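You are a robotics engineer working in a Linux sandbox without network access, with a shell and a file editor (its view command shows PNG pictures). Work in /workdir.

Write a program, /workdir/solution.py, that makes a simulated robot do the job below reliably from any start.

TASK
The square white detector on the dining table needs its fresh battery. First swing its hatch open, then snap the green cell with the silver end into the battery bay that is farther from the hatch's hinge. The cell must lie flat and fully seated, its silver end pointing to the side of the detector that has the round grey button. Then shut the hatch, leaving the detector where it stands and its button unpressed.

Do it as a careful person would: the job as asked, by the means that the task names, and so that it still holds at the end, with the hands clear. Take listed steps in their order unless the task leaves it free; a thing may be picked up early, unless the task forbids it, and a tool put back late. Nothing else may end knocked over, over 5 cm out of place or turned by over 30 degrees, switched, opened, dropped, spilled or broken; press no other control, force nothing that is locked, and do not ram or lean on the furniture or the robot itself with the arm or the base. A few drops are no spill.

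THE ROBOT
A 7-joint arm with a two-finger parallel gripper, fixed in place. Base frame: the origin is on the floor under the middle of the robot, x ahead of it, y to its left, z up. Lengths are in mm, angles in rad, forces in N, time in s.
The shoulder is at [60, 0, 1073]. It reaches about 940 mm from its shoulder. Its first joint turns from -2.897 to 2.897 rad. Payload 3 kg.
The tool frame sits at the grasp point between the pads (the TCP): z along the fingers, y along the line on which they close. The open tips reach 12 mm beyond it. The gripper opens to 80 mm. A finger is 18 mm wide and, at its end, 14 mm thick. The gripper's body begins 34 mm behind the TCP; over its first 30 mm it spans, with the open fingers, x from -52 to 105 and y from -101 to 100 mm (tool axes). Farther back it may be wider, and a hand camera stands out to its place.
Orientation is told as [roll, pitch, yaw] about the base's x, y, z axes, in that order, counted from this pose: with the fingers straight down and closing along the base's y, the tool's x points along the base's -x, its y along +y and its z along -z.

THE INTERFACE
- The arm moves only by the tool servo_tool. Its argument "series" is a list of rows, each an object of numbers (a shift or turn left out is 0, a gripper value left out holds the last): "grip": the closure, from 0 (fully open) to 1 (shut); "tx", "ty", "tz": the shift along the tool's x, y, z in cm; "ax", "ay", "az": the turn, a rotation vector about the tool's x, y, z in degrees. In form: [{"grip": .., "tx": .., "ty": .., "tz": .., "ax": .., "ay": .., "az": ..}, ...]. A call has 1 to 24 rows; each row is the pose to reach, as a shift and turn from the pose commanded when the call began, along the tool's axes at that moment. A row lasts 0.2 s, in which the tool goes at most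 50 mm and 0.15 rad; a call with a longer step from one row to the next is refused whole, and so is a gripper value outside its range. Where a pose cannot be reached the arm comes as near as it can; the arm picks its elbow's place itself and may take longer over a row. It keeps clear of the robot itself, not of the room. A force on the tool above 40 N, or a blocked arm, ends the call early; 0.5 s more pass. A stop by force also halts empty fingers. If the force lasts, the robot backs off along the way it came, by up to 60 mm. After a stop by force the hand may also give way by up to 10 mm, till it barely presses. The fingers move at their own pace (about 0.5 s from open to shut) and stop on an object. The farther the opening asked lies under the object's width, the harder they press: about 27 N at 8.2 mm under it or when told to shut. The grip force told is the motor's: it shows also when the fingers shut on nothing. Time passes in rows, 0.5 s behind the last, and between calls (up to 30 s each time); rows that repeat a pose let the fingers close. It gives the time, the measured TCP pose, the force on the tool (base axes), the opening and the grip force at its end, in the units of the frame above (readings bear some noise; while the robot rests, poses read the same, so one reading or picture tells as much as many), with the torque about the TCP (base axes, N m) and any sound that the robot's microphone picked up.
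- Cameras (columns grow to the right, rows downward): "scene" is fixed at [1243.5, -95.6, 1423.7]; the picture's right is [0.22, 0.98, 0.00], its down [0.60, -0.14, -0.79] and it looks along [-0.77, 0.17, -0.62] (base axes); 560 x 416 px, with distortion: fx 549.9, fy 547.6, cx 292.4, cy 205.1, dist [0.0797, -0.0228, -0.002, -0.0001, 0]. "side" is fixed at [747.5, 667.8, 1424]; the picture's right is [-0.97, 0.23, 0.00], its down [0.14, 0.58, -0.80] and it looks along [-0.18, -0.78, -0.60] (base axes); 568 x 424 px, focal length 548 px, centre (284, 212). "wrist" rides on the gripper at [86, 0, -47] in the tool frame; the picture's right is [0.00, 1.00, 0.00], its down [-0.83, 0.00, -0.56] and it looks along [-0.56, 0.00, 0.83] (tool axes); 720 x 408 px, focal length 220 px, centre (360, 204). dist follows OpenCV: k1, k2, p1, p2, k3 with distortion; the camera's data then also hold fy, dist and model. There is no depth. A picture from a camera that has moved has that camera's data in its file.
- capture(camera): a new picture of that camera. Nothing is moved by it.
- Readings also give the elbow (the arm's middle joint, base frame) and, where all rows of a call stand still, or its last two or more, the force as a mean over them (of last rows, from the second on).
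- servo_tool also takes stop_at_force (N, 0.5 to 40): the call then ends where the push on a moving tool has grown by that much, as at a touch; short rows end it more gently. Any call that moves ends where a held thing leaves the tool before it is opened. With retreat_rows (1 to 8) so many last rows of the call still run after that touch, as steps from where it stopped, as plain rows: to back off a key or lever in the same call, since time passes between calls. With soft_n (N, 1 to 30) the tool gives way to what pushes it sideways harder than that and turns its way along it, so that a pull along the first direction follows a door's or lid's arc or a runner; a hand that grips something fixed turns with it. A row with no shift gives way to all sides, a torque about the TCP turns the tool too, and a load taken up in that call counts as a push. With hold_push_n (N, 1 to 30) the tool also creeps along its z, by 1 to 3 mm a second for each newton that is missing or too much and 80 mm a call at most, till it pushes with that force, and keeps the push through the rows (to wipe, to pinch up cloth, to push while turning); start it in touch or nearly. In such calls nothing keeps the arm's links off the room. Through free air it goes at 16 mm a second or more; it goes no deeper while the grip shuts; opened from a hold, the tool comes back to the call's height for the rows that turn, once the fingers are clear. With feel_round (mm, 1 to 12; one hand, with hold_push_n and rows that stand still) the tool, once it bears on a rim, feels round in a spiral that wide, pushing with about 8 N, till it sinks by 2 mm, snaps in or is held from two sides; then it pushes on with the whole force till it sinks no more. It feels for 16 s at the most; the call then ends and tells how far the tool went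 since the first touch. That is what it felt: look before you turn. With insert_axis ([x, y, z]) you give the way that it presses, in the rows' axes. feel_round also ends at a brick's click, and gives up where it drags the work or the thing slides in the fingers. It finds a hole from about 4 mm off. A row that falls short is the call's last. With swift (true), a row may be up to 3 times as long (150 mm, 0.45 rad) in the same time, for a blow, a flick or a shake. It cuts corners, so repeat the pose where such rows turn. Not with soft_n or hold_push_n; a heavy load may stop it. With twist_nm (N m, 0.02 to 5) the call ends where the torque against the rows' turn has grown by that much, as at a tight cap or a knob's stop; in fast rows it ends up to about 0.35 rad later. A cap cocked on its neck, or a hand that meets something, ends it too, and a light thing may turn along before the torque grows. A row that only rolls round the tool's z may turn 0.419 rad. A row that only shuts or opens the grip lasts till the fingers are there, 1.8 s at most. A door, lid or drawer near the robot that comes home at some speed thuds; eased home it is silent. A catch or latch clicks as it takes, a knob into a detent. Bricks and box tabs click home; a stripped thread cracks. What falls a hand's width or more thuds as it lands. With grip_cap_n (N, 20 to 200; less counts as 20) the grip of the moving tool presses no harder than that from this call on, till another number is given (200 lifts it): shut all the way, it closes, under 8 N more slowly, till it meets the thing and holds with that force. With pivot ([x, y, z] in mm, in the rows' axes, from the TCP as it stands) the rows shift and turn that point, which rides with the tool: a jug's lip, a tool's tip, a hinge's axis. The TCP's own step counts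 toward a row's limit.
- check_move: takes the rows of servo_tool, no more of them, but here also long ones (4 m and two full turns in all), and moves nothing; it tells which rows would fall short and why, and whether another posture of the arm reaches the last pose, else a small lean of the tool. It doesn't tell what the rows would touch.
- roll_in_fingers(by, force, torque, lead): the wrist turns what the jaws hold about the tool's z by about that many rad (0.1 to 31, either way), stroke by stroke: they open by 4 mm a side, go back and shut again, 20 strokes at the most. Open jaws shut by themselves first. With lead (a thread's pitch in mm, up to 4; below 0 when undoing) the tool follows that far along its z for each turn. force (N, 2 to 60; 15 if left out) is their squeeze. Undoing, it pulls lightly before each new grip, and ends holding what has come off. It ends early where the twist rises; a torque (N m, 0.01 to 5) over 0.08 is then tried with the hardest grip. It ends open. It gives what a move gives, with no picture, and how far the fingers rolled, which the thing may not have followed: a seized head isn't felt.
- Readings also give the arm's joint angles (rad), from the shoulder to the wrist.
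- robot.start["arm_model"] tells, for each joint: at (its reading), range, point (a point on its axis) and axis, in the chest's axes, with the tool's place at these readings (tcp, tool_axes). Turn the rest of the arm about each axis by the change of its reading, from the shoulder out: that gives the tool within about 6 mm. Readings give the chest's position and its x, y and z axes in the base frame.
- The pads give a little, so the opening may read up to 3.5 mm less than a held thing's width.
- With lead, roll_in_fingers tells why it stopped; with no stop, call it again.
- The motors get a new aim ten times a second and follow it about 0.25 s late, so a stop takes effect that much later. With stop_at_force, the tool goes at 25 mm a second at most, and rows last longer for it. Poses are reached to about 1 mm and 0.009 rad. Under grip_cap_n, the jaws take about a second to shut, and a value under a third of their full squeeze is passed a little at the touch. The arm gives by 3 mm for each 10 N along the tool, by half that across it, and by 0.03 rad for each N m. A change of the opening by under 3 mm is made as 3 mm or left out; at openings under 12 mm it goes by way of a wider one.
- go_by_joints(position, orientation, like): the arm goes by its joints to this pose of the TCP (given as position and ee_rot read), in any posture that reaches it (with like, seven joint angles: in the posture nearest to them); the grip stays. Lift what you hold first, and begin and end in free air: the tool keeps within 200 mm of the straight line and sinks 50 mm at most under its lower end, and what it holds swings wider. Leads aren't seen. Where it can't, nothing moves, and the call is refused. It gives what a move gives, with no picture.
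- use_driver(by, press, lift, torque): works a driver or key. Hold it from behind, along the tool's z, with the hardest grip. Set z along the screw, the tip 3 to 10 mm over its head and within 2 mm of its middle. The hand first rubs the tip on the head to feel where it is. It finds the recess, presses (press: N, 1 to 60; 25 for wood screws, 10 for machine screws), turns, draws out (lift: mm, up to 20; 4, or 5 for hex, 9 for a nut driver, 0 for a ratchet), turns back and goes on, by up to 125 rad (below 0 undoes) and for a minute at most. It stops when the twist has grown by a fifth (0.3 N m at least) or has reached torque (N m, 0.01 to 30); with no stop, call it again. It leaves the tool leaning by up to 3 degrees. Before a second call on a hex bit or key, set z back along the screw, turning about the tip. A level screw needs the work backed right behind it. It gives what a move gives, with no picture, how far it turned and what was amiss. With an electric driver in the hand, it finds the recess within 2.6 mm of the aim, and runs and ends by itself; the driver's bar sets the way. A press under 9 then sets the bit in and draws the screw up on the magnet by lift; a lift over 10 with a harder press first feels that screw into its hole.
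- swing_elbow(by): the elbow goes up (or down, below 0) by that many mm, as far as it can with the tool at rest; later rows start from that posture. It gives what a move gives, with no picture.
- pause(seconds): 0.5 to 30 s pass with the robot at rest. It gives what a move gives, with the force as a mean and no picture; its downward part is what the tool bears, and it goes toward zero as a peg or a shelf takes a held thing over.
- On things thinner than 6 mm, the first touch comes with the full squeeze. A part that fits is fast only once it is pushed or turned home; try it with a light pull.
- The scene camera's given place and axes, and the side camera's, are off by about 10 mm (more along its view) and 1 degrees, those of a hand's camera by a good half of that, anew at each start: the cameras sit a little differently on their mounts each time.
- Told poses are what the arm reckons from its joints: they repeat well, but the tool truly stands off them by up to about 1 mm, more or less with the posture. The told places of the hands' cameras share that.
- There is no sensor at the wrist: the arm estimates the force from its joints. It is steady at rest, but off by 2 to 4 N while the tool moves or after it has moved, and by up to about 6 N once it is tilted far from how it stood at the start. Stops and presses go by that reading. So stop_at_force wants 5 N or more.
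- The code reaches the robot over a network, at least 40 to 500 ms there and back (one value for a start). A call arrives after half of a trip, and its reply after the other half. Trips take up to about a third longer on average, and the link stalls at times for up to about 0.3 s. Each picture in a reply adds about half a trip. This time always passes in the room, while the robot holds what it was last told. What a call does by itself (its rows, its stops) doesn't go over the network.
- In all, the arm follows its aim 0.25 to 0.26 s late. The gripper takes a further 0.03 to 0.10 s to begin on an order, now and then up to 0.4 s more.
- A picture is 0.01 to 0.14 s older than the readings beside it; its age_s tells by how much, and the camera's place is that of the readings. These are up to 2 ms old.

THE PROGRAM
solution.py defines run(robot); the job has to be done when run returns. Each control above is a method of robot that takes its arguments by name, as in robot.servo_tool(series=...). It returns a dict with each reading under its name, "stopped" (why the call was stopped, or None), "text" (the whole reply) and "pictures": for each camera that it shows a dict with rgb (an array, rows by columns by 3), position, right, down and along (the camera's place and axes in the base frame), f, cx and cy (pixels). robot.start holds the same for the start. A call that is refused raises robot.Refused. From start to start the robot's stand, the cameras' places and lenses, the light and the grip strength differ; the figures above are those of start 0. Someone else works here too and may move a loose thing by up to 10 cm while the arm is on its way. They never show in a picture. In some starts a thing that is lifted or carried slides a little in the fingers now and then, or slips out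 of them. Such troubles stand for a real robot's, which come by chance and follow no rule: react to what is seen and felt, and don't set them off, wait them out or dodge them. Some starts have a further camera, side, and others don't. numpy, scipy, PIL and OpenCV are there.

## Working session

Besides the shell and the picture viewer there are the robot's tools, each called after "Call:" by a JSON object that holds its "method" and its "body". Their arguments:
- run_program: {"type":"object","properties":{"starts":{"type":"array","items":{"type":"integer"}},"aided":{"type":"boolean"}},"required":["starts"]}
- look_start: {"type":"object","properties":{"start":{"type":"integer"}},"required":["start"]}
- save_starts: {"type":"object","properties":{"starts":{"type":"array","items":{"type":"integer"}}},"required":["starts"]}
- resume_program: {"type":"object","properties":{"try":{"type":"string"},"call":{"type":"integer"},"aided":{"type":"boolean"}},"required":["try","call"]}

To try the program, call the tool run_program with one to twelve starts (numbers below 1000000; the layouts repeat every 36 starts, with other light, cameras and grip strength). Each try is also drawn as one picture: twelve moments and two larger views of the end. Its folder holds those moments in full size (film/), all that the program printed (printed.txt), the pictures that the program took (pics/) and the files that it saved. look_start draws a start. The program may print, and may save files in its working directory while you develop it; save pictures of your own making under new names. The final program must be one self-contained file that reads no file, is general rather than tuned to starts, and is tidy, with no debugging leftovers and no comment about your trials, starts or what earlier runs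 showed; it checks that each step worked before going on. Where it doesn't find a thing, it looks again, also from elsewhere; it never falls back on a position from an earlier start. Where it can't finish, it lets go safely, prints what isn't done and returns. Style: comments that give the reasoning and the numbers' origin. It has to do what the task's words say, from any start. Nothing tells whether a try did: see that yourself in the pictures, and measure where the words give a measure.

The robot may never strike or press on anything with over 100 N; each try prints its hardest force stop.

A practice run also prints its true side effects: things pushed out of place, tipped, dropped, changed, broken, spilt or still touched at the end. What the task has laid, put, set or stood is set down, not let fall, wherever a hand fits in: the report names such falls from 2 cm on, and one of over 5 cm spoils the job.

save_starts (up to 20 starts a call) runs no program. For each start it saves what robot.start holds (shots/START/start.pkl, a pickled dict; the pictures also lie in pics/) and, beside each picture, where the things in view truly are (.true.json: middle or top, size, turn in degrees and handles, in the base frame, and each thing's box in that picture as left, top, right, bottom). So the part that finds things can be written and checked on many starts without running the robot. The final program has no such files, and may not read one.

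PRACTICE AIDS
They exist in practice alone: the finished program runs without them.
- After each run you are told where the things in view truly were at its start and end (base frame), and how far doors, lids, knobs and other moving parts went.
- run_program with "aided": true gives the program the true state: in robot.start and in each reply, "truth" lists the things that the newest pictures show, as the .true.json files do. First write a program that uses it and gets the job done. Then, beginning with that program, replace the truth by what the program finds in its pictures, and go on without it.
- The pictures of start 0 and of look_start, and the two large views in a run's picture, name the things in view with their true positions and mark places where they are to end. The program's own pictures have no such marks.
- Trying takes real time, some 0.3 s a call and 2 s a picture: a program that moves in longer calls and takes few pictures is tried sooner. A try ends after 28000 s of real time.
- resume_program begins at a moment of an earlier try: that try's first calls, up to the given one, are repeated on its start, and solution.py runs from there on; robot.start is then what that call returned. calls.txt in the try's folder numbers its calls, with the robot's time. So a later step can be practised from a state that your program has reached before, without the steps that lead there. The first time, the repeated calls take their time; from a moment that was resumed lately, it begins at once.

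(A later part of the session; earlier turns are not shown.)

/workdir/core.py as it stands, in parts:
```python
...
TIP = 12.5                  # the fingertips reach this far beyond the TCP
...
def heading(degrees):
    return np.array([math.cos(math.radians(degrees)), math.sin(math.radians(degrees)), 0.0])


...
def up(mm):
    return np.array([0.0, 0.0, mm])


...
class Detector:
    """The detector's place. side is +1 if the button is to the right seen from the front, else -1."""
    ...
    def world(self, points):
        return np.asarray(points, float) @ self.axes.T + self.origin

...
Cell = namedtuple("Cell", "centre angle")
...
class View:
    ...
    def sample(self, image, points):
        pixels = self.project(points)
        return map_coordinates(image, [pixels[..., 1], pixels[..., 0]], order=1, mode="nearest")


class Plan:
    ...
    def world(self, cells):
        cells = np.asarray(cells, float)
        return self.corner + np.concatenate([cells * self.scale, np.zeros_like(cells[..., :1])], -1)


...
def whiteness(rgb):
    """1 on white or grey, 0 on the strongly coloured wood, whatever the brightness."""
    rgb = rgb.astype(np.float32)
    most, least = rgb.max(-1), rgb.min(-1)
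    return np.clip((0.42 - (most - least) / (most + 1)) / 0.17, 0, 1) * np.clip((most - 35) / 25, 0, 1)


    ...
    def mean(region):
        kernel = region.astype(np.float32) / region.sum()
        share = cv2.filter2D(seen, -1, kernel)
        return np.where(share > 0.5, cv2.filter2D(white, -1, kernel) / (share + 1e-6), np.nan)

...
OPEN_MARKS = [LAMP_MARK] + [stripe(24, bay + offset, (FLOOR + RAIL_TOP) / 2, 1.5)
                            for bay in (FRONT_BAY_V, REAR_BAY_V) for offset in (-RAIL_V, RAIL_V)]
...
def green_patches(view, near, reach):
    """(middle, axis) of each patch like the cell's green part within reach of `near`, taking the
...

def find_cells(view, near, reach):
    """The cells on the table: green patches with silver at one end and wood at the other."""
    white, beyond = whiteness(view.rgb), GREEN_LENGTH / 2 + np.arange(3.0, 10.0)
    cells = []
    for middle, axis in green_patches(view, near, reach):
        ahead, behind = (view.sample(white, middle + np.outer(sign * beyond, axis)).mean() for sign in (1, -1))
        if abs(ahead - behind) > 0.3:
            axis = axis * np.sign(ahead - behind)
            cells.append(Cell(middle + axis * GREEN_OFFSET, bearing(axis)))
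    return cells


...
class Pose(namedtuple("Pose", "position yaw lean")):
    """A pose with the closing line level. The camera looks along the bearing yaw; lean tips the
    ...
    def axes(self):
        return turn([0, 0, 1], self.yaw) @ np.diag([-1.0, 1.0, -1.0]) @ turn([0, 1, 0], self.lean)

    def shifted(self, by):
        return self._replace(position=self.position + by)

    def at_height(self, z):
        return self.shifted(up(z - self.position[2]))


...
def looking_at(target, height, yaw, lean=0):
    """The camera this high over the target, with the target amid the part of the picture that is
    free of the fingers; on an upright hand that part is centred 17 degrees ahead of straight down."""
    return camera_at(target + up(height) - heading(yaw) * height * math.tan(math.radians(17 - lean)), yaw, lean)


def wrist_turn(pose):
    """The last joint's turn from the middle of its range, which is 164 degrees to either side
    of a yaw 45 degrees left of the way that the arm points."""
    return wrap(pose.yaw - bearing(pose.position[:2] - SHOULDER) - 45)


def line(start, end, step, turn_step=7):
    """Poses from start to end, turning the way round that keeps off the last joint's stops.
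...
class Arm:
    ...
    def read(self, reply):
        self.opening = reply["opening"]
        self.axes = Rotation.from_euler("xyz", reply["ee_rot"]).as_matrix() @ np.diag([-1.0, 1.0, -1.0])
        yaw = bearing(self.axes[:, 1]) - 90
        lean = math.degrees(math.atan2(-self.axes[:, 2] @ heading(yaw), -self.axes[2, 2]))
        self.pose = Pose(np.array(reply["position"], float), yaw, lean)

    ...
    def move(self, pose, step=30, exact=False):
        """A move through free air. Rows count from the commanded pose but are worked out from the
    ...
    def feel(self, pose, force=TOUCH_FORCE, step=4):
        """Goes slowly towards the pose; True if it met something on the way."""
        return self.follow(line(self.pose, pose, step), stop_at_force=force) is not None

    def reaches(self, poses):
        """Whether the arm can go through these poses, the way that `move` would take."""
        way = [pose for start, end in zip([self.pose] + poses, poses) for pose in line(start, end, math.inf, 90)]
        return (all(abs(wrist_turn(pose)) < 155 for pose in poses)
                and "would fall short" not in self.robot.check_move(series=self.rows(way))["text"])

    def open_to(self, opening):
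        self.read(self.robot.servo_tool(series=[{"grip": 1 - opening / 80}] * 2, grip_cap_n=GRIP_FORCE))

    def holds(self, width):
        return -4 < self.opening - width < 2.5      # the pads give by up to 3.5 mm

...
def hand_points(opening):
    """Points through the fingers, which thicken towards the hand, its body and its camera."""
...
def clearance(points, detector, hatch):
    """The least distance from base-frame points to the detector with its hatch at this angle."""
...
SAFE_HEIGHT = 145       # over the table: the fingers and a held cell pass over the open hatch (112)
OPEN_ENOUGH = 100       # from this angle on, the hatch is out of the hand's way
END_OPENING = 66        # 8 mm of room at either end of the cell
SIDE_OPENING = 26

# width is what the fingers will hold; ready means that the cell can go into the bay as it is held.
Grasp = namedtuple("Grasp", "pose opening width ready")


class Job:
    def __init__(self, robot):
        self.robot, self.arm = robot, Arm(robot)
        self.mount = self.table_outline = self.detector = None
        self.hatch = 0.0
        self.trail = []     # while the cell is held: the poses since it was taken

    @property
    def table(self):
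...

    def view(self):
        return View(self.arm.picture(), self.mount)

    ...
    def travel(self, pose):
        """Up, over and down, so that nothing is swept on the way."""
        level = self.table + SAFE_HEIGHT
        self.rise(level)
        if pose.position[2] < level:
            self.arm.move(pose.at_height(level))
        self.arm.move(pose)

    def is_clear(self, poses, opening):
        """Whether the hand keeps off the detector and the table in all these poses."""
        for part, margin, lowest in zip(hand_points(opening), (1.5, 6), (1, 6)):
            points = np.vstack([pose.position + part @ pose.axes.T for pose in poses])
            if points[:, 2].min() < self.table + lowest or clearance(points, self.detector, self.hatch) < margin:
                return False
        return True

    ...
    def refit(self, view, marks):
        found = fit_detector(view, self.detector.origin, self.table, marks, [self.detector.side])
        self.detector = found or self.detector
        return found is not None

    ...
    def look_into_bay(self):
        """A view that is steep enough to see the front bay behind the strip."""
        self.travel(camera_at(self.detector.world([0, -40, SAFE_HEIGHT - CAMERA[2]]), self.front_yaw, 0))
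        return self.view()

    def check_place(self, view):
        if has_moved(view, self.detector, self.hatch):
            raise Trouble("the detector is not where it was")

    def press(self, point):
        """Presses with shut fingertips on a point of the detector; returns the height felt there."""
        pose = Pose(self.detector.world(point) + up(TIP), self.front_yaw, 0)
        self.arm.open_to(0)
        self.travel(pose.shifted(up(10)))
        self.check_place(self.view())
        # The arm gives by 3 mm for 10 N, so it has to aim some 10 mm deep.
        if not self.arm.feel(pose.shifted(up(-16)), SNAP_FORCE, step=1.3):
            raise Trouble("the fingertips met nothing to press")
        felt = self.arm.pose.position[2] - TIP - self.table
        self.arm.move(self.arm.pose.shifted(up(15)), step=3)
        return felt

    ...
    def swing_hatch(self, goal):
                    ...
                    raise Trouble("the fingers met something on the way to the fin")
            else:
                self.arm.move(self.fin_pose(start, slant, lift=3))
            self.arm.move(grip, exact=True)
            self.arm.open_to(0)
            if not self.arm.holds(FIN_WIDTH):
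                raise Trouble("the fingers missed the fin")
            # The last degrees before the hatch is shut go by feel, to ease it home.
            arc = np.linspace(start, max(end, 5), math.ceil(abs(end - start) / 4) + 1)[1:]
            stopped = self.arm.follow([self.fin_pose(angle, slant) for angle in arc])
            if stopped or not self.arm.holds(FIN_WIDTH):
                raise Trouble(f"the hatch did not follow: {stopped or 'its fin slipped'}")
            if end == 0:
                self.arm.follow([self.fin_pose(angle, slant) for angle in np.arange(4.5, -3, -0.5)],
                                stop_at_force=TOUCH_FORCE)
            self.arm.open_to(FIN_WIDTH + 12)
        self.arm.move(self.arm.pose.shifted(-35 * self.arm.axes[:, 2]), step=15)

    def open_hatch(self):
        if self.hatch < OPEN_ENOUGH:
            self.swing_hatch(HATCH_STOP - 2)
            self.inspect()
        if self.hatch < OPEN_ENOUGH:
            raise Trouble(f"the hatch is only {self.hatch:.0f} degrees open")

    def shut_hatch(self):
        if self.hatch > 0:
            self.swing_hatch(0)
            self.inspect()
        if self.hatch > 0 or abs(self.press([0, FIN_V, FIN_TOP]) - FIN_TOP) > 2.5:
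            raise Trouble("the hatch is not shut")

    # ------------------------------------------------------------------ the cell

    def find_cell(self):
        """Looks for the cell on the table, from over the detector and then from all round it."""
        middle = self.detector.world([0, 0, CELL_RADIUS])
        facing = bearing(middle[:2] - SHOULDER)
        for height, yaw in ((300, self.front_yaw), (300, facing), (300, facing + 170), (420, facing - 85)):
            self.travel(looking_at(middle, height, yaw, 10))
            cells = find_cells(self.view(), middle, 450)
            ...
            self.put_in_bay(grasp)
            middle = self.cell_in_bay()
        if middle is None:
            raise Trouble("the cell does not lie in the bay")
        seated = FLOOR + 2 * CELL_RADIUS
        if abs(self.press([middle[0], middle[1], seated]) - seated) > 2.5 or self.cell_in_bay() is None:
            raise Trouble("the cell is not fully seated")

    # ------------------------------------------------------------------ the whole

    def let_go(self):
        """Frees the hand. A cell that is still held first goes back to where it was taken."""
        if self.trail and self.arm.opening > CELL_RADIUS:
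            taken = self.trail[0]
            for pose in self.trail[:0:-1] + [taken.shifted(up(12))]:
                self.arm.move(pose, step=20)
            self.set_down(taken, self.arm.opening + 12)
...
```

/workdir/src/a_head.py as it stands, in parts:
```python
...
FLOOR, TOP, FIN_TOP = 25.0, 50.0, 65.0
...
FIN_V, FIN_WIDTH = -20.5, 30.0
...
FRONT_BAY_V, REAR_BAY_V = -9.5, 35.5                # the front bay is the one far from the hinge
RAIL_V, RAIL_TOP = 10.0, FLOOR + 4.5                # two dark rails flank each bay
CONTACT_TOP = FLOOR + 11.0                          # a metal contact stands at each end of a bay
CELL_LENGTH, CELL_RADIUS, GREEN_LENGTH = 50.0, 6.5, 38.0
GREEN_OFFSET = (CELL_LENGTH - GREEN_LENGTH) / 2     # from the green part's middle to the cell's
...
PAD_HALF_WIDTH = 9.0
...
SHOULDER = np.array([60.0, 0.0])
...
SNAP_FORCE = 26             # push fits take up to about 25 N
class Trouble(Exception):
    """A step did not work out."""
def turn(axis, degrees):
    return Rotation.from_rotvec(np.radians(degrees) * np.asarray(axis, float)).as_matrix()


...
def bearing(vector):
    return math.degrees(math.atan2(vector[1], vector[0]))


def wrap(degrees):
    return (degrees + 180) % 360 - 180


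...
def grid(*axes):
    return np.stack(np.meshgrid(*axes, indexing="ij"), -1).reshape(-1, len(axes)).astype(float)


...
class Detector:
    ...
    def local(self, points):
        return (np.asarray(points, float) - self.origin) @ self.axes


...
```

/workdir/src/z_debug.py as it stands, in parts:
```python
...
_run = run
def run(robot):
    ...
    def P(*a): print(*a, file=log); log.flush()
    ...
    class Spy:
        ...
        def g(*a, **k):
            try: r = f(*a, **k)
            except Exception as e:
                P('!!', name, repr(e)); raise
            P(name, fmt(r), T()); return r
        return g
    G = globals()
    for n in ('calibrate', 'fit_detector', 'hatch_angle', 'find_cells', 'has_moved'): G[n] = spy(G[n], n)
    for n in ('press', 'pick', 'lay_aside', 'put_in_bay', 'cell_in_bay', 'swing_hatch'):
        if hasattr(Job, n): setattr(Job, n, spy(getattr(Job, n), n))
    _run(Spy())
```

```bash
cd /workdir; for r in 5 6 7 8 9 10 11 12 13 14 15 16; do echo "== $r $(grep calibrate runs/011_start$r/log.txt | cut -c10-70) $(grep '^press' runs/011_start$r/log.txt | cut -c6-12 | tr -d '\n')"; grep -E "^(find_cells|pick|lay_aside|put_in_bay|!!|cell_in_bay \[)|left the tool" runs/011_start$r/log.txt | sed 's/ hatch.*//; s/stopped in.*/LEFT/' | cut -c1-170 | head -$([ $r = 10 ] && echo 9 || echo 14) | grep -v cell_in_bay; done
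```

```text
== 5  [769.79, [3.27, -2.703, 6.793, -0.009, 0.015, -0.012], ..] |  38.31  65.21 
find_cells [Cell([731.1 150.1 776.3], 90.6)] | cell ([730.0, 150.0, 777.0], 90.0, 0)
find_cells [Cell([691.7  93.5 776.3], 83.3)] | cell ([692.0, 95.0, 777.0], 89.0, 0)
find_cells [Cell([691.3  96.2 776.3], 88.9)] | cell ([692.0, 95.0, 777.0], 89.0, 0)
find_cells [Cell([691.6  95.5 776.3], 88.2)] | cell ([692.0, 95.0, 777.0], 89.0, 0)
pick [Cell([691.6  95.5 776.3], 88.2), Grasp([691.3  96.2 785.8], 179, 0, 50.0, True)] | cell ([692.0, 95.0, 777.0], 89.0, 0)
put_in_bay None | cell ([571.0, 198.0, 822.0], -2.0, 1)
== 6  [770.22, [-7.617, 2.958, -9.998, 0.003, 0.002, 0.002], ..] |  38.08  65.58 
find_cells [Cell([780.8 100.1 776.7], 90.1)] | cell ([780.0, 100.0, 777.0], 90.0, 0)
find_cells [Cell([779.9 100.5 776.7], 89.4)] | cell ([780.0, 100.0, 777.0], 90.0, 0)
pick [Cell([779.9 100.5 776.7], 89.4), Grasp([780.8 100.1 786.2], 180, 0, 50.0, True)] | cell ([780.0, 100.0, 777.0], 90.0, 0)
put_in_bay None | cell ([621.0, 149.0, 822.0], -1.0, 1)
== 7  [771.41, [-0.456, -1.526, -9.944, 0.015, -0.002, 0.005], ..]  36.69  64.19 
find_cells [Cell([780.6 149.2 777.9], 89.7)] | cell ([780.0, 150.0, 777.0], 90.0, 0)
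find_cells [Cell([779.4 150.6 777.9], 89.4)] | cell ([780.0, 150.0, 777.0], 90.0, 0)
find_cells [Cell([779.3 150.6 777.9], 89.5)] | cell ([780.0, 150.0, 777.0], 90.0, 0)
!! pick Trouble('the fingers met something on the way to the cell')
find_cells [Cell([779.8 224.9 777.9], 88.2)] | cell ([779.0, 225.0, 777.0], 89.0, 0)
find_cells [Cell([777.8 225.  777.9], 88.5)] | cell ([779.0, 225.0, 777.0], 89.0, 0)
find_cells [Cell([778.1 225.1 777.9], 88.5)] | cell ([779.0, 225.0, 777.0], 89.0, 0)
pick [Cell([778.1 225.1 777.9], 88.5), Grasp([777.8 225.  787.4], 178, 0, 50.0, True)] | cell ([779.0, 225.0, 777.0], 89.0, 0)
put_in_bay None | cell ([618.0, 195.0, 822.0], -1.0, 0)
== 8  [770.14, [-4.28, -1.546, 2.962, 0.005, -0.002, -0.002], ..]   37.96  65.36 
find_cells [Cell([830.4 150.1 776.6], 90.8)] | cell ([830.0, 150.0, 777.0], 90.0, 0)
find_cells [Cell([829.2 150.7 776.6], 89.4)] | cell ([830.0, 150.0, 777.0], 90.0, 0)
pick [Cell([829.2 150.7 776.6], 89.4), Grasp([830.4 150.1 786.1], 181, 0, 50.0, True)] | cell ([830.0, 150.0, 777.0], 90.0, 0)
put_in_bay None | cell ([670.0, 198.0, 817.0], -2.0, 3)
== 9  [769.51, [-7.915, 0.823, -11.915, 0.005, 0.007, -0.003], ..]  39.09  66.59 
find_cells [Cell([731.8 153.1 776. ], 90.8)] | cell ([730.0, 150.0, 777.0], 90.0, 0)
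find_cells [Cell([721.8 207.7 776. ], 93.3)] | cell ([722.0, 205.0, 777.0], 90.0, 0)
find_cells [Cell([722.5 205.5 776. ], 90.4)] | cell ([722.0, 205.0, 777.0], 90.0, 0)
find_cells [Cell([722.3 205.8 776. ], 90.5)] | cell ([722.0, 205.0, 777.0], 90.0, 0)
pick [Cell([722.3 205.8 776. ], 90.5), Grasp([722.5 205.5 785.5], 180, 0, 50.0, True)] | cell ([722.0, 205.0, 777.0], 90.0, 0)
put_in_bay None | cell ([572.0, 198.0, 822.0], 0.0, 0)
== 10  [771.60, [-4.495, -1.202, 2.599, -0.008, -0.003, 0.019], ..] 
find_cells [Cell([778.9  98.4 778.1], 89.9)] | cell ([780.0, 100.0, 777.0], 90.0, 0)
find_cells [Cell([779.7 100.7 778.1], 88.7)] | cell ([780.0, 100.0, 777.0], 90.0, 0)
find_cells [Cell([779.5 100.4 778.1], 88.7)] | cell ([780.0, 100.0, 777.0], 90.0, 0)
pick [Cell([779.5 100.4 778.1], 88.7), Grasp([779.7 100.7 787.6], 179, 0, 50.0, True)] | cell ([780.0, 100.0, 777.0], 90.0, 0)
       61 93.8 15 [739.5, 137.9, 831.7] [0.0, 0.0, 1.616] F [-0.7, 1.8, -0.4] op 0.0  LEFT
!! put_in_bay Trouble('a move was stopped: LEFT
find_cells [Cell([745.4 131.  778.1], 14.7)] | cell ([745.0, 132.0, 777.0], 16.0, 0)
find_cells [Cell([733.7 215.7 778.1], 19.5)] | cell ([730.0, 215.0, 777.0], 18.0, 0)
!! pick Trouble('there is no way to take the cell where it lies')
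== 11  [770.51, [-3.572, -7.671, -21.788, 0.011, 0.007, -0.013], ..  37.79  65.19 
find_cells [Cell([780.  151.2 777. ], 90.4)] | cell ([780.0, 150.0, 777.0], 90.0, 0)
find_cells [Cell([760.3 208.5 777. ], 94.1)] | cell ([762.0, 207.0, 777.0], 91.0, 0)
find_cells [Cell([760.5 207.  777. ], 90.0)] | cell ([762.0, 207.0, 777.0], 91.0, 0)
find_cells [Cell([760.5 207.  777. ], 90.5)] | cell ([762.0, 207.0, 777.0], 91.0, 0)
pick [Cell([760.5 207.  777. ], 90.5), Grasp([760.5 207.  786.5], 180, 0, 50.0, True)] | cell ([762.0, 207.0, 777.0], 91.0, 0)
put_in_bay None | cell ([621.0, 196.0, 821.0], -2.0, 0)
== 12  [769.90, [-0.356, -0.722, 3.071, 0.0, -0.007, -0.019], ..] |  37.80  65.60 
find_cells [Cell([829.7 150.3 776.4], 90.5)] | cell ([830.0, 150.0, 777.0], 90.0, 0)
find_cells [Cell([829.1 150.1 776.4], 89.5)] | cell ([830.0, 150.0, 777.0], 90.0, 0)
pick [Cell([829.1 150.1 776.4], 89.5), Grasp([829.7 150.3 785.9], 180, 0, 50.0, True)] | cell ([830.0, 150.0, 777.0], 90.0, 0)
put_in_bay None | cell ([670.0, 196.0, 818.0], -2.0, 2)
== 13  [770.90, [3.95, -3.003, -7.472, -0.0, -0.005, -0.002], ..] |  37.20  64.70 
find_cells [Cell([729.3 150.2 777.4], 90.2)] | cell ([730.0, 150.0, 777.0], 90.0, 0)
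find_cells [Cell([729.9 150.3 777.4], 89.3)] | cell ([730.0, 150.0, 777.0], 90.0, 0)
pick [Cell([729.9 150.3 777.4], 89.3), Grasp([729.3 150.2 786.9], 180, 0, 50.0, True)] | cell ([730.0, 150.0, 777.0], 90.0, 0)
put_in_bay None | cell ([569.0, 194.0, 819.0], -2.0, 2)
== 14  [770.83, [4.603, -4.172, 15.524, -0.001, 0.003, 0.007], ..]   37.17  64.47 
find_cells [Cell([781.6 100.  777.3], 91.1)] | cell ([780.0, 100.0, 777.0], 90.0, 0)
find_cells [Cell([779.6  99.9 777.3], 89.9)] | cell ([780.0, 100.0, 777.0], 90.0, 0)
find_cells [Cell([779.4 100.2 777.3], 90.1)] | cell ([780.0, 100.0, 777.0], 90.0, 0)
pick [Cell([779.4 100.2 777.3], 90.1), Grasp([779.6  99.9 786.8], 180, 0, 50.0, True)] | cell ([780.0, 100.0, 777.0], 90.0, 0)
put_in_bay None | cell ([622.0, 144.0, 821.0], -1.0, 0)
== 15  [770.99, [-9.474, -2.174, -8.291, -0.002, -0.007, -0.007], .  37.51  64.81 
find_cells [Cell([781.1 150.7 777.5], 89.8)] | cell ([780.0, 150.0, 777.0], 90.0, 0)
find_cells [Cell([779.6 150.  777.5], 89.7)] | cell ([780.0, 150.0, 777.0], 90.0, 0)
find_cells [Cell([779.5 150.  777.5], 89.5)] | cell ([780.0, 150.0, 777.0], 90.0, 0)
pick [Cell([779.5 150.  777.5], 89.5), Grasp([779.6 150.  787. ], 180, 0, 50.0, True)] | cell ([780.0, 150.0, 777.0], 90.0, 0)
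       58 90.4 4 [779.5, 149.4, 831.1] [-0.004, 0.002, 3.135] F [0.5, 1.0, -0.1] op 0.0  LEFT
!! put_in_bay Trouble('a move was stopped: LEFT
find_cells [Cell([749.8 149.7 777.5], 91.8)] | cell ([749.0, 149.0, 777.0], 92.0, 90)
find_cells [Cell([748.7 149.2 777.5], 91.3)] | cell ([749.0, 149.0, 777.0], 92.0, 90)
pick [Cell([748.7 149.2 777.5], 91.3), Grasp([749.8 149.7 787. ], 182, 0, 50.0, True)] | cell ([749.0, 149.0, 777.0], 92.0, 90)
put_in_bay None | cell ([621.0, 196.0, 821.0], -2.0, 90)
== 16  [770.32, [0.134, 0.858, 9.381, 0.003, 0.0, 0.004], ..] | cel  37.88  65.28 
find_cells [Cell([830.3 149.7 776.8], 90.3)] | cell ([830.0, 150.0, 777.0], 90.0, 0)
find_cells [Cell([828.7 150.3 776.8], 89.5)] | cell ([830.0, 150.0, 777.0], 90.0, 0)
find_cells [Cell([828.8 150.4 776.8], 89.7)] | cell ([830.0, 150.0, 777.0], 90.0, 0)
pick [Cell([828.8 150.4 776.8], 89.7), Grasp([828.7 150.3 786.3], 179, 0, 50.0, True)] | cell ([830.0, 150.0, 777.0], 90.0, 0)
put_in_bay None | cell ([670.0, 194.0, 820.0], -1.0, 2)
```

View /workdir/runs/011_start10/film.png

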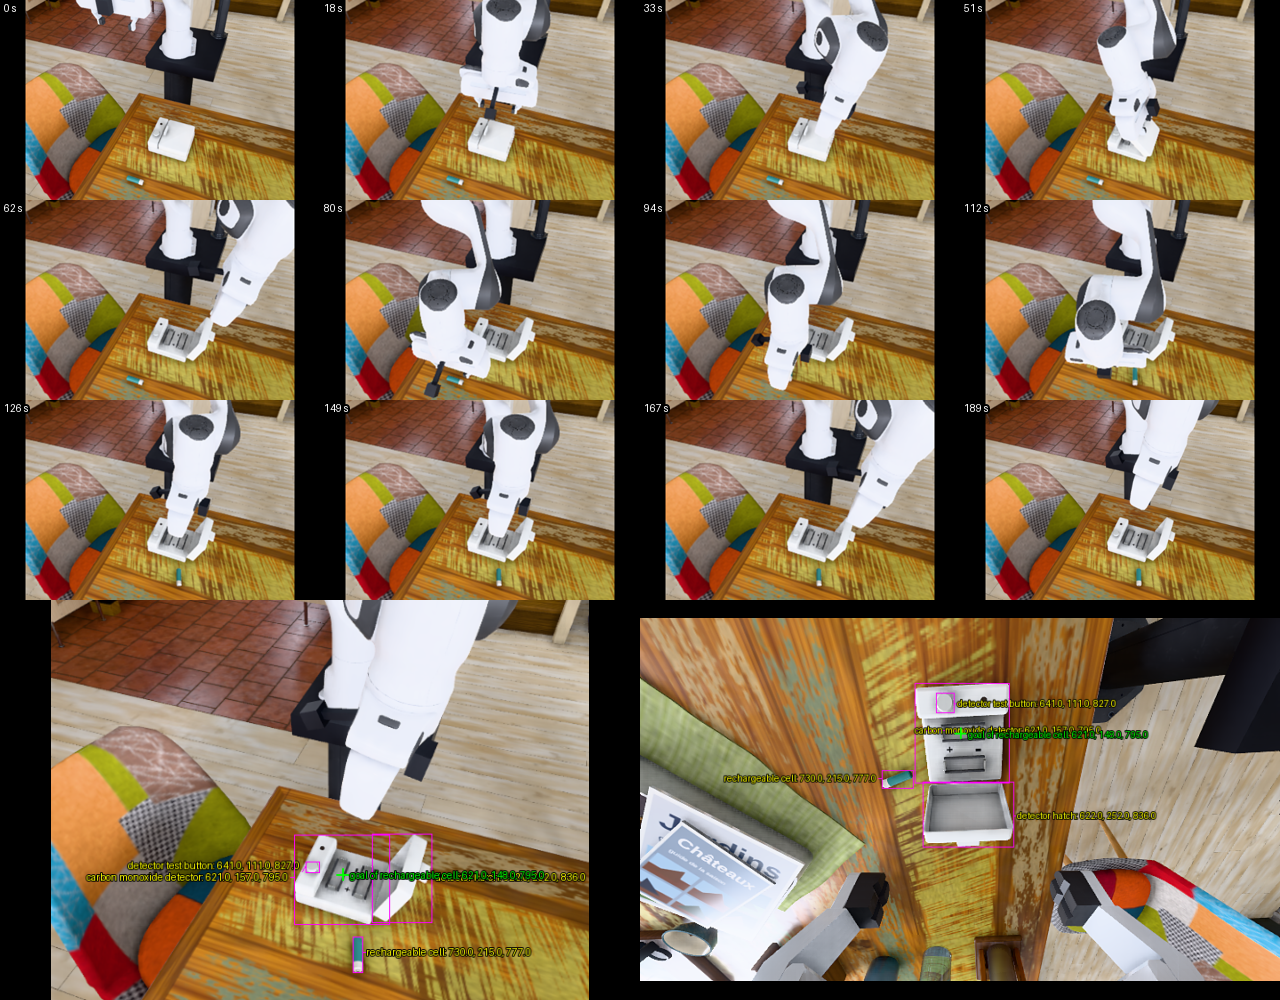

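```bash
cd /workdir && cat > t5.py <<'E'
import numpy as np,itertools,math,sys,time
from core import *
det=Detector(620,200,770,0,1)
def gr(cell,rich):
    opts=[(0,l,f,a,0) for l in (0,15,-15,30,-20,40) for f in (0,180) for a in (0,6,-6)]
    if rich:
        opts+=[(0,l,f,0,s) for l in (0,15,-15,30,-20,40) for f in (0,180) for s in (10,-10)]
        opts+=[(90,l,f,a,s) for l in (0,15,-20,30,40) for f in (0,180) for a in (0,17,-17) for s in (0,15,-15,30,-30)]
    else: opts+=[(90,l,f,a,0) for l in (0,15,-15,30,40) for f in (0,180) for a in (0,4,-4)]
    for across,lean,flip,aside,skew in opts:
        s,c=abs(math.sin(math.radians(lean))),math.cos(math.radians(lean)); past=min(3,(5-9*s)/c)
        p=Pose(cell.centre+aside*heading(cell.angle+90+across+flip),cell.angle+90+across+flip+skew,lean)
        yield p.shifted(-(TIP-past)*p.axes[:,2]),(36 if skew else 26) if across else 66
H={o:hand_points(o) for o in (26,36,66)}
def clear(p,o,h):
    for part,m,low in list(zip(H[o],(1.5,6),(1,6)))[::-1]:
        q=p.position+part@p.axes.T
        if q[:,2].min()<770+low: return False
        q=q[(np.abs(q[:,:2]-det.origin[:2])<[70,140]).all(1)]
        if len(q) and clearance(np.vstack([q+up(z) for z in (0,20,40)]),det,h)<m: return False
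    return True
for ang in (0,25,-25,50,-50,90):
    print('angle',ang,' u from touching +0,5,10,20,30,45 ; o=old r=rich s=rich+shut X=none')
    ext=25*abs(math.cos(math.radians(ang)))+6.5*abs(math.sin(math.radians(ang)))
    for v in (-60,-30,-10,20,50,80):
        row=''
        for gap in (0.5,5,10,20,30,45):
            c=Cell(det.world([55+ext+gap,v,6.5]),ang)
            row+='o' if any(clear(p,o,110) for p,o in gr(c,0)) else 'r' if any(clear(p,o,110) for p,o in gr(c,1)) else 's' if any(clear(p,o,0) for p,o in gr(c,1)) else 'X'
        print(f'{v}:{row}',end='  ')
    print()
E
time python3 t5.py
```

```text
angle 0  u from touching +0,5,10,20,30,45 ; o=old r=rich s=rich+shut X=none
-60:oooooo  -30:oooooo  -10:oooooo  20:oooooo  50:oooooo  80:rrrooo  
angle 25  u from touching +0,5,10,20,30,45 ; o=old r=rich s=rich+shut X=none
-60:oooooo  -30:rroooo  -10:rrrooo  20:rrrooo  50:rooooo  80:rrrroo  
angle -25  u from touching +0,5,10,20,30,45 ; o=old r=rich s=rich+shut X=none
-60:oooooo  -30:oooooo  -10:oooooo  20:oooooo  50:rrrooo  80:rrrroo  
angle 50  u from touching +0,5,10,20,30,45 ; o=old r=rich s=rich+shut X=none
-60:oooooo  -30:ssoooo  -10:ssrooo  20:rrrooo  50:srrroo  80:sssooo  
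angle -50  u from touching +0,5,10,20,30,45 ; o=old r=rich s=rich+shut X=none
-60:oooooo  -30:rooooo  -10:rrrooo  20:rrrrro  50:rrrroo  80:ssrooo  
angle 90  u from touching +0,5,10,20,30,45 ; o=old r=rich s=rich+shut X=none
-60:oooooo  -30:oooooo  -10:oooooo  20:oooooo  50:sooooo  80:ssssoo  
real	0m14.655s
user	0m14.700s
sys	0m0.056s
```

```bash
cd /workdir && grep -B7 -A3 "!! pick" runs/011_start7/log.txt | cut -c1-150; echo; grep -A14 "^pick" runs/011_start8/log.txt | cut -c1-150; grep -h "stopped" runs/01[01]_start*/log.txt | grep -v "left the tool" | awk '{print $3}' | sort | uniq -c; grep -h -E "thud|click|crack" runs/011_start*/log.txt | cut -c1-120 | head -20
```

```text
       50 70.8 2 [780.2, 149.3, 837.2] [0.0, 0.003, 3.136] F [-1.1, 0.7, -1.4] op 65.5  
       51 71.8 2 [779.9, 150.4, 838.4] [-0.003, -0.005, 3.128] F [-0.8, -1.1, -0.5] op 65.5  
       52 72.8 2 [779.6, 150.7, 837.3] [0.0, 0.004, 3.136] F [-2.6, -1.0, -0.9] op 65.5  
        53 capture | cell ([780.0, 150.0, 777.0], 90.0, 0) hatch 110.0 bay ([619.0, 197.0, 795.0], -1.0)
find_cells [Cell([779.3 150.6 777.9], 89.5)] | cell ([780.0, 150.0, 777.0], 90.0, 0) hatch 110.0 bay ([619.0, 197.0, 795.0], -1.0)
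       54 74.3 3 [779.2, 150.2, 803.3] [0.006, -0.007, 3.128] F [-2.2, -1.0, 0.6] op 65.5  
       55 75.7 5 [779.5, 151.2, 795.7] [-0.005, -0.005, 3.128] F [-2.2, -1.8, 1.2] op 65.5  stopped in row 4: the force on the tool changed by as much
!! pick Trouble('the fingers met something on the way to the cell')
       56 77.0 2 [779.4, 151.2, 795.8] [-0.002, 0.004, 3.127] F [-2.7, -1.1, 0.3] op 77.7  
       57 78.8 6 [779.7, 150.2, 916.4] [-0.002, 0.004, 3.127] F [-0.6, -1.1, -2.9] op 77.7  
       58 82.3 15 [623.0, 323.0, 1000.9] [0.0, 0.313, 1.539] F [-2.3, -3.0, -1.1] op 77.7  

pick [Cell([829.2 150.7 776.6], 89.4), Grasp([830.4 150.1 786.1], 181, 0, 50.0, True)] | cell ([830.0, 150.0, 777.0], 90.0, 0) hatch 110.0 bay ([670.0
       57 85.7 4 [831.0, 150.6, 830.2] [-0.002, -0.001, -3.124] F [-0.7, 0.7, -0.5] op 49.3  
       58 89.3 15 [784.9, 192.9, 831.4] [-0.003, -0.002, 1.534] F [-1.1, -0.1, 0.1] op 49.0  
       59 90.4 2 [784.8, 192.2, 829.5] [0.0, 0.002, 1.527] F [0.1, -0.2, 0.7] op 49.0  
        60 capture | cell ([785.0, 193.0, 817.0], -2.0, 2) hatch 110.0 bay ([670.0, 198.0, 795.0], -1.0)
has_moved False | cell ([785.0, 193.0, 817.0], -2.0, 2) hatch 110.0 bay ([670.0, 198.0, 795.0], -1.0)
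       61 92.8 7 [669.8, 196.7, 830.9] [0.0, 0.002, 1.527] F [-0.2, 0.4, 0.2] op 48.7  
       62 93.9 2 [670.8, 197.6, 830.8] [0.0, 0.002, 1.536] F [-0.6, -0.4, -0.2] op 48.7  
       63 95.0 2 [669.9, 196.7, 830.6] [-0.005, -0.005, 1.527] F [-1.4, 0.3, 0.2] op 48.7  
        64 capture | cell ([670.0, 198.0, 817.0], -2.0, 3) hatch 110.0 bay ([670.0, 198.0, 795.0], -1.0)
has_moved False | cell ([670.0, 198.0, 817.0], -2.0, 3) hatch 110.0 bay ([670.0, 198.0, 795.0], -1.0)
       65 98.2 12 [671.0, 197.7, 818.5] [0.007, -0.002, 1.536] F [-1.3, 0.1, 1.6] op 48.7  stopped in row 11: the force on the tool changed by as much
       66 99.3 2 [671.0, 197.7, 818.5] [0.007, -0.002, 1.536] F [-1.0, 0.2, 0.7] op 58.8  
       67 100.8 4 [670.0, 197.4, 840.8] [-0.002, 0.001, 1.527] F [0.3, 0.1, -0.8] op 58.8  
put_in_bay None | cell ([670.0, 198.0, 817.0], -2.0, 3) hatch 110.0 bay ([670.0, 198.0, 795.0], -1.0)
     13 12
      1 13
     12 16
     19 21
      9 22
      1 5
       105 148.7 16 [620.0, 185.7, 836.5] [-0.002, -0.223, 1.557] F [-0.7, 0.3, 0.4] op 29.7 thud stopped in row 16: the
       92 136.6 16 [621.5, 136.1, 836.4] [-0.004, -0.206, 1.561] F [-1.5, 0.9, -2.5] op 29.6 thud stopped in row 15: the
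       115 163.0 16 [619.5, 184.8, 835.1] [0.001, -0.215, 1.548] F [-1.1, -2.7, -0.1] op 29.6 thud 
       93 145.4 16 [669.9, 186.5, 837.0] [-0.002, -0.195, 1.56] F [-0.6, 0.3, 0.1] op 29.4 thud stopped in row 14: the f
```

```bash
cd /workdir && rm -rf src_v2 && cp -r src src_v2 && python3 - <<'E'
def edit(p):
    global s,path
    path=p; s=open(p).read()
def save(): open(path,'w').write(s)
def rep(a,b):
    global s
    assert s.count(a)==1,(s.count(a),a)
    s=s.replace(a,b)
def between(a,b,new):
    global s
    i=s.index(a); j=s.index(b,i) if b else len(s); s=s[:i]+new+s[j:]

edit('src/a_head.py')
rep('''RAIL_V, RAIL_TOP =''','''LANE_V = (FRONT_BAY_V + REAR_BAY_V) / 2             # between the bays the floor is flat
RAIL_V, RAIL_TOP =''')
save()

edit('src/b_vision.py')
between('def find_cells(',None,'''def find_cells(view, near, reach, likely):
    """The green patches as cells. The silver end shows against wood, but not against the white
    case; there it is taken to be the end that points more along the bearing `likely`."""
    white, beyond = whiteness(view.rgb), GREEN_LENGTH / 2 + np.arange(3.0, 10.0)
    cells = []
    for middle, axis in green_patches(view, near, reach):
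        ahead, behind = (view.sample(white, middle + np.outer(sign * beyond, axis)).mean() for sign in (1, -1))
        axis = axis * math.copysign(1, ahead - behind if abs(ahead - behind) > 0.3 else axis @ heading(likely))
        cells.append(Cell(middle + axis * GREEN_OFFSET, bearing(axis)))
    return cells


def crossing(first, second):
    """Where two rays, each (origin, direction), come closest, and how close."""
    (p, a), (q, b) = first, second
    s, t = np.linalg.lstsq(np.column_stack([a, -b]), q - p, rcond=None)[0]
    return (p + s * a + q + t * b) / 2, np.linalg.norm(p + s * a - q - t * b)


''')
save()

edit('src/d_job.py')
between("END_OPENING","class Job",'''END_OPENING = 66        # 8 mm of room at either end of the cell
SEATED = FLOOR + 2 * CELL_RADIUS                    # the height of a seated cell's top

# width is what the fingers will hold and cell how it will lie in them; ready means that it can go
# into the bay as it is held.
Grasp = namedtuple("Grasp", "pose opening width cell ready")


''')
rep('''            arc = np.linspace(start, max(end, 5), math.ceil(abs(end - start) / 4) + 1)[1:]''','''            arc = np.linspace(start, max(end, 4), math.ceil(abs(end - start) / 4) + 1)[1:]''')
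rep("np.arange(4.5, -3, -0.5)","np.arange(3.7, -3, -0.3)")
between("    # ------------------------------------------------------------------ the cell","    # ------------------------------------------------------------------ the whole",'''    # ------------------------------------------------------------------ taking the cell

    def is_by_detector(self, point, distance):
        return clearance(point[None], self.detector, self.hatch) < distance

    def settled(self, point):
        """A triangulated point of the cell, good to a few mm, at the height of what it lies on.
        A cell that has slipped may also lean on the detector's edge, its middle over 18 mm up."""
        u, v, w = self.detector.local(point)
        if w < 13 or not self.is_by_detector(point, 35):
            w = CELL_RADIUS
        elif abs(w - FLOOR - CELL_RADIUS) < 4:
            w = FLOOR + CELL_RADIUS
        return self.detector.world([u, v, w])

    def find_cell(self):
        """Looks from over and round the detector until two pictures agree on where the cell is."""
        middle = self.detector.world([0, 0, FLOOR / 2])
        facing = bearing(middle[:2] - SHOULDER)
        earlier = []
        for far, yaw in ((-50, self.front_yaw), (100, self.front_yaw), (170, facing + 170), (50, facing + 170),
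                         (-170, facing), (-50, facing)):
            pose = looking_at(middle + far * heading(facing), 300, yaw, 10)
            if not self.arm.reaches([pose]):
                continue
            self.travel(pose)
            view = self.view()
            rays = [(view.position, green - view.position) for green, _ in green_patches(view, middle, 450)]
            for point, gap in itertools.starmap(crossing, itertools.product(rays, earlier)):
                if gap < 4 and -8 < point[2] - self.table < FIN_TOP:
                    # If it slipped at the detector, it was being carried silver end to the button.
                    cells = find_cells(view, self.settled(point), 45, bearing(self.detector.axes[:, 0]))
                    if cells:
                        return cells[0]
            earlier += rays
        raise Trouble("the cell is not to be seen")

    def grasps(self, cell):
        """Ways to take the cell by its ends or across it, the best first. Leaning gains reach;
        leaning, holding it off the pads' middle and skewing the hand gain room by the detector."""
        ready_yaw = cell.angle + 90 * self.detector.side    # turned to front_yaw, silver points along u
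        ways = [(0, 0, skew) for skew in (0, 10, -10)] + [(0, aside, 0) for aside in (5, -5)]
        ways += itertools.product([90], (0, 17, -17), (0, 15, -15, 30, -30))
        rated = []
        for (across, aside, skew), lean, flip in itertools.product(ways, (0, 15, -15, -20, 30, 40), (0, 180)):
            # The fingertips end 3 mm past the cell's axis, so that the cell hangs out below them
            # and is between the contacts when they land on these; leaning, a corner is the limit.
            sine, cosine = abs(math.sin(math.radians(lean))), math.cos(math.radians(lean))
            past_axis = min(3.0, (CELL_RADIUS - 1.5 - PAD_HALF_WIDTH * sine) / cosine)
            yaw = ready_yaw + across + flip
            pose = Pose(cell.centre + aside * heading(yaw), yaw + skew, lean)
            if across:      # the closing pads turn the cell square to them
                held = Cell(pose.position - aside * heading(pose.yaw), cell.angle + skew)
                opening, width = 36 if skew else 26, 2 * CELL_RADIUS
            else:
                held, opening, width = cell, END_OPENING, CELL_LENGTH
            ready = not (across or flip or skew or aside * lean) and past_axis > 2
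            grasp = Grasp(pose.shifted((past_axis - TIP) * pose.axes[:, 2]), opening, width, held, ready)
            rated.append(((not ready, abs(lean) + 2 * abs(skew) + abs(aside) * (2 if across else 6)), grasp))
        return [grasp for _, grasp in sorted(rated, key=lambda pair: pair[0])]

    def is_usable(self, grasp):
        way = [grasp.pose.shifted(up(height)) for height in (SAFE_HEIGHT, 90, 60, 40, 20, 10, 0)]
        return (self.is_clear(way[-1:], grasp.width) and self.is_clear(way, grasp.opening)
                and self.arm.reaches([way[0], way[-1]]))

    def pick(self, cell):
        """Takes the cell, looking again on the way down, as it may be moved or roll meanwhile."""
        for _ in range(7):
            grasp = next(filter(self.is_usable, self.grasps(cell)), None)
            if grasp is None:
                if not (self.hatch and cell.centre[2] < self.table + 13 and self.is_by_detector(cell.centre, 70)):
                    raise Trouble("there is no way to take the cell where it lies")
                self.shut_hatch()       # the cell lies on the table beside it, and it is in the way
                continue
            self.arm.open_to(grasp.opening)
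            over = grasp.pose.shifted(up(50))
            if np.linalg.norm(self.arm.pose.position - over.position) > 12 or angle_between(self.arm.pose, over) > 10:
                self.travel(over)
            self.arm.move(over, exact=True)
            seen = find_cells(self.view(), cell.centre, 130, cell.angle)
            before, cell = cell, seen[0] if seen else self.find_cell()
            if np.linalg.norm(cell.centre - before.centre) < 1.5 and abs(wrap(cell.angle - before.angle)) < 2:
                break
        else:
            raise Trouble("the cell does not lie still")
        if not seen:
            self.travel(over)
        self.arm.move(grasp.pose.shifted(up(16)), exact=True)
        if self.arm.feel(grasp.pose):
            raise Trouble("the fingers met something on the way to the cell")
        self.arm.move(grasp.pose, exact=True)
        self.arm.open_to(0)
        if not self.arm.holds(grasp.width):
            raise Trouble("the fingers missed the cell")
        self.trail = [grasp.pose]
        return grasp

    def way_to(self, goal, grasp):
        """A way for the held cell to a pose that is clear from above. It stays as low as it can,
        so that a slip does no harm, and turns wide of the detector before it goes over it."""
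        start = self.arm.pose
        axis = grasp.cell.centre + np.outer([-18, 0, 18], heading(grasp.cell.angle))
        load = (axis - grasp.pose.position) @ grasp.pose.axes
        low = max(start.position[2] + 15, goal.position[2])
        for z, wide in itertools.product((low, low + 25, low + 50), (0, 50)):
            ends = [start.at_height(z), goal.at_height(z)]
            detour = [end.shifted(wide * heading(bearing(end.position - self.detector.origin))) for end in ends]
            way = [ends[0], *detour, ends[1]] if wide else ends
            poses = [pose for a, b in zip(way, way[1:]) for pose in line(a, b, 10)]
            carried = np.vstack([pose.position + load @ pose.axes.T for pose in poses])
            if (clearance(carried, self.detector, self.hatch) > CELL_RADIUS - 1
                    and self.is_clear(poses, grasp.width) and self.arm.reaches(way)):
                return way + [goal]
        return [start.at_height(self.table + SAFE_HEIGHT), goal.at_height(self.table + SAFE_HEIGHT), goal]

    def carry(self, poses, grasp):
        """Carries the cell through the poses, checking that it stays in the fingers."""
        for pose in poses:
            if np.linalg.norm(pose.position - self.arm.pose.position) > 2 or angle_between(pose, self.arm.pose) > 2:
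                self.arm.move(pose, step=20)
                self.trail.append(pose)
            if not self.arm.holds(grasp.width):
                raise Trouble("the cell slipped out of the fingers")

    def set_down(self, pose, opening):
        """Lowers the cell from just above this pose until it bears on something, and lets go."""
        self.arm.feel(pose.shifted(up(-4)), step=1.5)
        self.arm.open_to(opening)
        self.trail = []
        self.arm.move(pose.shifted(up(40)), step=10)

    def lay_aside(self, grasp):
        """Lays the cell beside the detector, well within the table, where it can be taken upright."""
        places = [place for place in self.detector.world(grid((-170, -135, 135, 170), (-60, -25, 10), [CELL_RADIUS]))
                  if cv2.pointPolygonTest(self.table_outline, place[:2], True) > 30]
        places.sort(key=lambda place: np.linalg.norm(place - grasp.cell.centre))
        height = grasp.cell.centre[2] - self.table
        leaning = height - CELL_RADIUS if height < FLOOR else 0     # then its low end lands first
        for place, angle in itertools.product(places, (90, -90, 0, 180)):
            laid = Cell(place, self.detector.yaw + angle)
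            spin = laid.angle - grasp.cell.angle
            pose = Pose(place + up(leaning) + turn([0, 0, 1], spin) @ (grasp.pose.position - grasp.cell.centre),
                        grasp.pose.yaw + spin, grasp.pose.lean)
            if self.is_usable(grasp._replace(pose=pose)) and self.is_usable(self.grasps(laid)[0]):
                self.carry(self.way_to(pose.shifted(up(12)), grasp), grasp)
                self.set_down(pose, grasp.opening)
                return laid
        raise Trouble("there is no room to turn the cell")

    def take_cell(self):
        """Takes the cell ready for the bay, laying it aside first if it cannot be taken so at once."""
        cell = self.find_cell()
        for _ in range(3):
            grasp = self.pick(cell)
            if grasp.ready and self.hatch >= OPEN_ENOUGH:
                return grasp
            cell = self.lay_aside(grasp)
            self.open_hatch()
        raise Trouble("the cell does not stay as it is laid")

    # ------------------------------------------------------------------ seating the cell

    def tips_at(self, point):
        return Pose(self.detector.world(point) + up(TIP), self.front_yaw, 0)

    def put_in_bay(self, grasp):
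        """Brings the cell in low along the flat lane, where it can be taken again should it slip,
        then over the rail; lands the fingertips on the contacts and lets go."""
        aside = (grasp.cell.centre - grasp.pose.position) @ grasp.pose.axes[:, 0]
        landed = self.tips_at([0, FRONT_BAY_V + aside, CONTACT_TOP])
        lane_height = FLOOR + 13        # the cell hangs out by 3.5 mm and may slide down by 5 more
        u, _, w = self.detector.local(grasp.cell.centre)
        if w > FLOOR:
            self.carry([self.arm.pose.at_height(self.table + lane_height + TIP)], grasp)
        else:
            self.carry(self.way_to(self.tips_at([math.copysign(115, u), LANE_V + aside, lane_height]), grasp), grasp)
            self.check_place(self.view())
        self.carry([self.tips_at([0, LANE_V + aside, lane_height + 3]), landed.shifted(up(8))], grasp)
        self.arm.move(landed.shifted(up(8)), exact=True)
        self.check_place(self.view())
        self.set_down(landed, CELL_LENGTH + 9)

    def cell_in_bay(self):
        """The cell's middle in the detector's frame, if it lies along the front bay."""
        view = self.look_into_bay()
        self.refit(view, OPEN_MARKS)
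        for green, axis in green_patches(view, self.detector.world([0, FRONT_BAY_V, FLOOR + CELL_RADIUS]), 60):
            # Silver hardly shows on white, but with it towards the button the green lies off the
            # other way. The bay leaves 2 mm of play to all sides, which is also 5 degrees of turn.
            u, v, _ = self.detector.local(green) + [GREEN_OFFSET, 0, 0]
            if abs(u) < 16 and abs(v - FRONT_BAY_V) < 5 and abs(axis @ self.detector.axes[:, 1]) < 0.17:
                return u, v
        return None

    def centre_cell(self):
        """Closing just above the contacts, the fingers push in an end that rests on one of them."""
        self.arm.open_to(80)
        self.travel(self.tips_at([0, FRONT_BAY_V, CONTACT_TOP + 25]))
        self.arm.feel(self.tips_at([0, FRONT_BAY_V, CONTACT_TOP + 2.5]))
        self.arm.open_to(CELL_LENGTH + 2)

    def seat_cell(self):
        self.open_hatch()
        middle = self.cell_in_bay()
        if middle is None:
            self.put_in_bay(self.take_cell())
            middle = self.cell_in_bay()
        if middle is None:
            raise Trouble("the cell does not lie in the bay")
        # With an end on a contact, its top would be some 8 mm too high under the fingertips.
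        if self.press([*middle, SEATED]) > SEATED + 3.5:
            self.centre_cell()
            raise Trouble("the cell did not lie flat")
        middle = self.cell_in_bay()
        if middle is None or abs(middle[0]) > 4.5:
            raise Trouble("the cell is not rightly seated")

''')
rep('''        pose = Pose(self.detector.world(point) + up(TIP), self.front_yaw, 0)
        self.arm.open_to(0)
        self.travel(pose.shifted(up(10)))
        self.check_place(self.view())
        # The arm gives by 3 mm for 10 N, so it has to aim some 10 mm deep.
        if not self.arm.feel(pose.shifted(up(-16)), SNAP_FORCE, step=1.3):''','''        pose = self.tips_at(point)
        self.arm.open_to(0)
        self.travel(pose.shifted(up(14)))
        self.check_place(self.view())
        # The arm gives by 3 mm for 10 N, so it has to aim well below the surface.
        if not self.arm.feel(pose.shifted(up(-18)), SNAP_FORCE, step=1.45):''')
rep('''    def tips_at(self, point):
        return Pose(self.detector.world(point) + up(TIP), self.front_yaw, 0)

''','')
rep('''    def view(self):''','''    def tips_at(self, point):
        """The upright hand with its fingertips at this point of the detector's frame."""
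        return Pose(self.detector.world(point) + up(TIP), self.front_yaw, 0)

    def view(self):''')
rep("abs(self.press([0, FIN_V, FIN_TOP]) - FIN_TOP) > 2.5","self.press([0, FIN_V, FIN_TOP]) > FIN_TOP + 3")
save()

edit('src/c_arm.py')
rep('''def wrist_turn(pose):''','''def angle_between(a, b):
    return math.hypot(wrap(a.yaw - b.yaw), a.lean - b.lean)


def wrist_turn(pose):''')
save()

edit('src/z_debug.py')
rep("'cell_in_bay', 'swing_hatch')","'cell_in_bay', 'swing_hatch', 'find_cell', 'centre_cell', 'settled')")
rep("    _run(Spy())","    if 'inject' in G: G['inject'](P)\n    _run(Spy())")
save()
E
cat > build.sh <<'E'
#!/bin/bash
cd /workdir; cat src/a_head.py src/b_vision.py src/c_arm.py src/d_job.py > core.py
if [ "$1" = debug ]; then cat core.py src/z_debug.py $2 > solution.py; else cp core.py solution.py; fi
python3 -m py_compile solution.py
E
cat > src/y_drop.py <<'E'

# development only: let the cell go once at a random point of the way in, to practise the recovery
def inject(P):
    import os
    rng = np.random.default_rng(int.from_bytes(os.urandom(4), 'little'))
    real = Job.put_in_bay; done = []
    def put(self, grasp):
        if done: return real(self, grasp)
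        done.append(1)
        kind = rng.choice(['lane', 'edge', 'rail', 'perch'], p=[.3, .35, .15, .2])
        self.carry(self.way_to(self.tips_at([115, LANE_V, 38]), grasp), grasp)
        if kind == 'lane': way = [[rng.uniform(0, 52), LANE_V, 40]]
        if kind == 'edge': way = [[rng.uniform(52, 84), LANE_V, 39]]
        if kind == 'rail': way = [[0, LANE_V, 41], [0, rng.uniform(-5, 8), 43]]
        if kind == 'perch': way = [[0, LANE_V, 41], [0, FRONT_BAY_V, 46], [rng.choice([-1, 1]) * rng.uniform(3, 8), FRONT_BAY_V, 43]]
        self.carry([self.tips_at(p) for p in way], grasp)
        P('INJECT', kind, np.round(way[-1], 1)); print('INJECT', kind, np.round(way[-1], 1))
        self.arm.open_to(62); self.trail = []
        raise Trouble('injected')
    Job.put_in_bay = put
E
./build.sh debug src/y_drop.py
```

```text
(no output)
```

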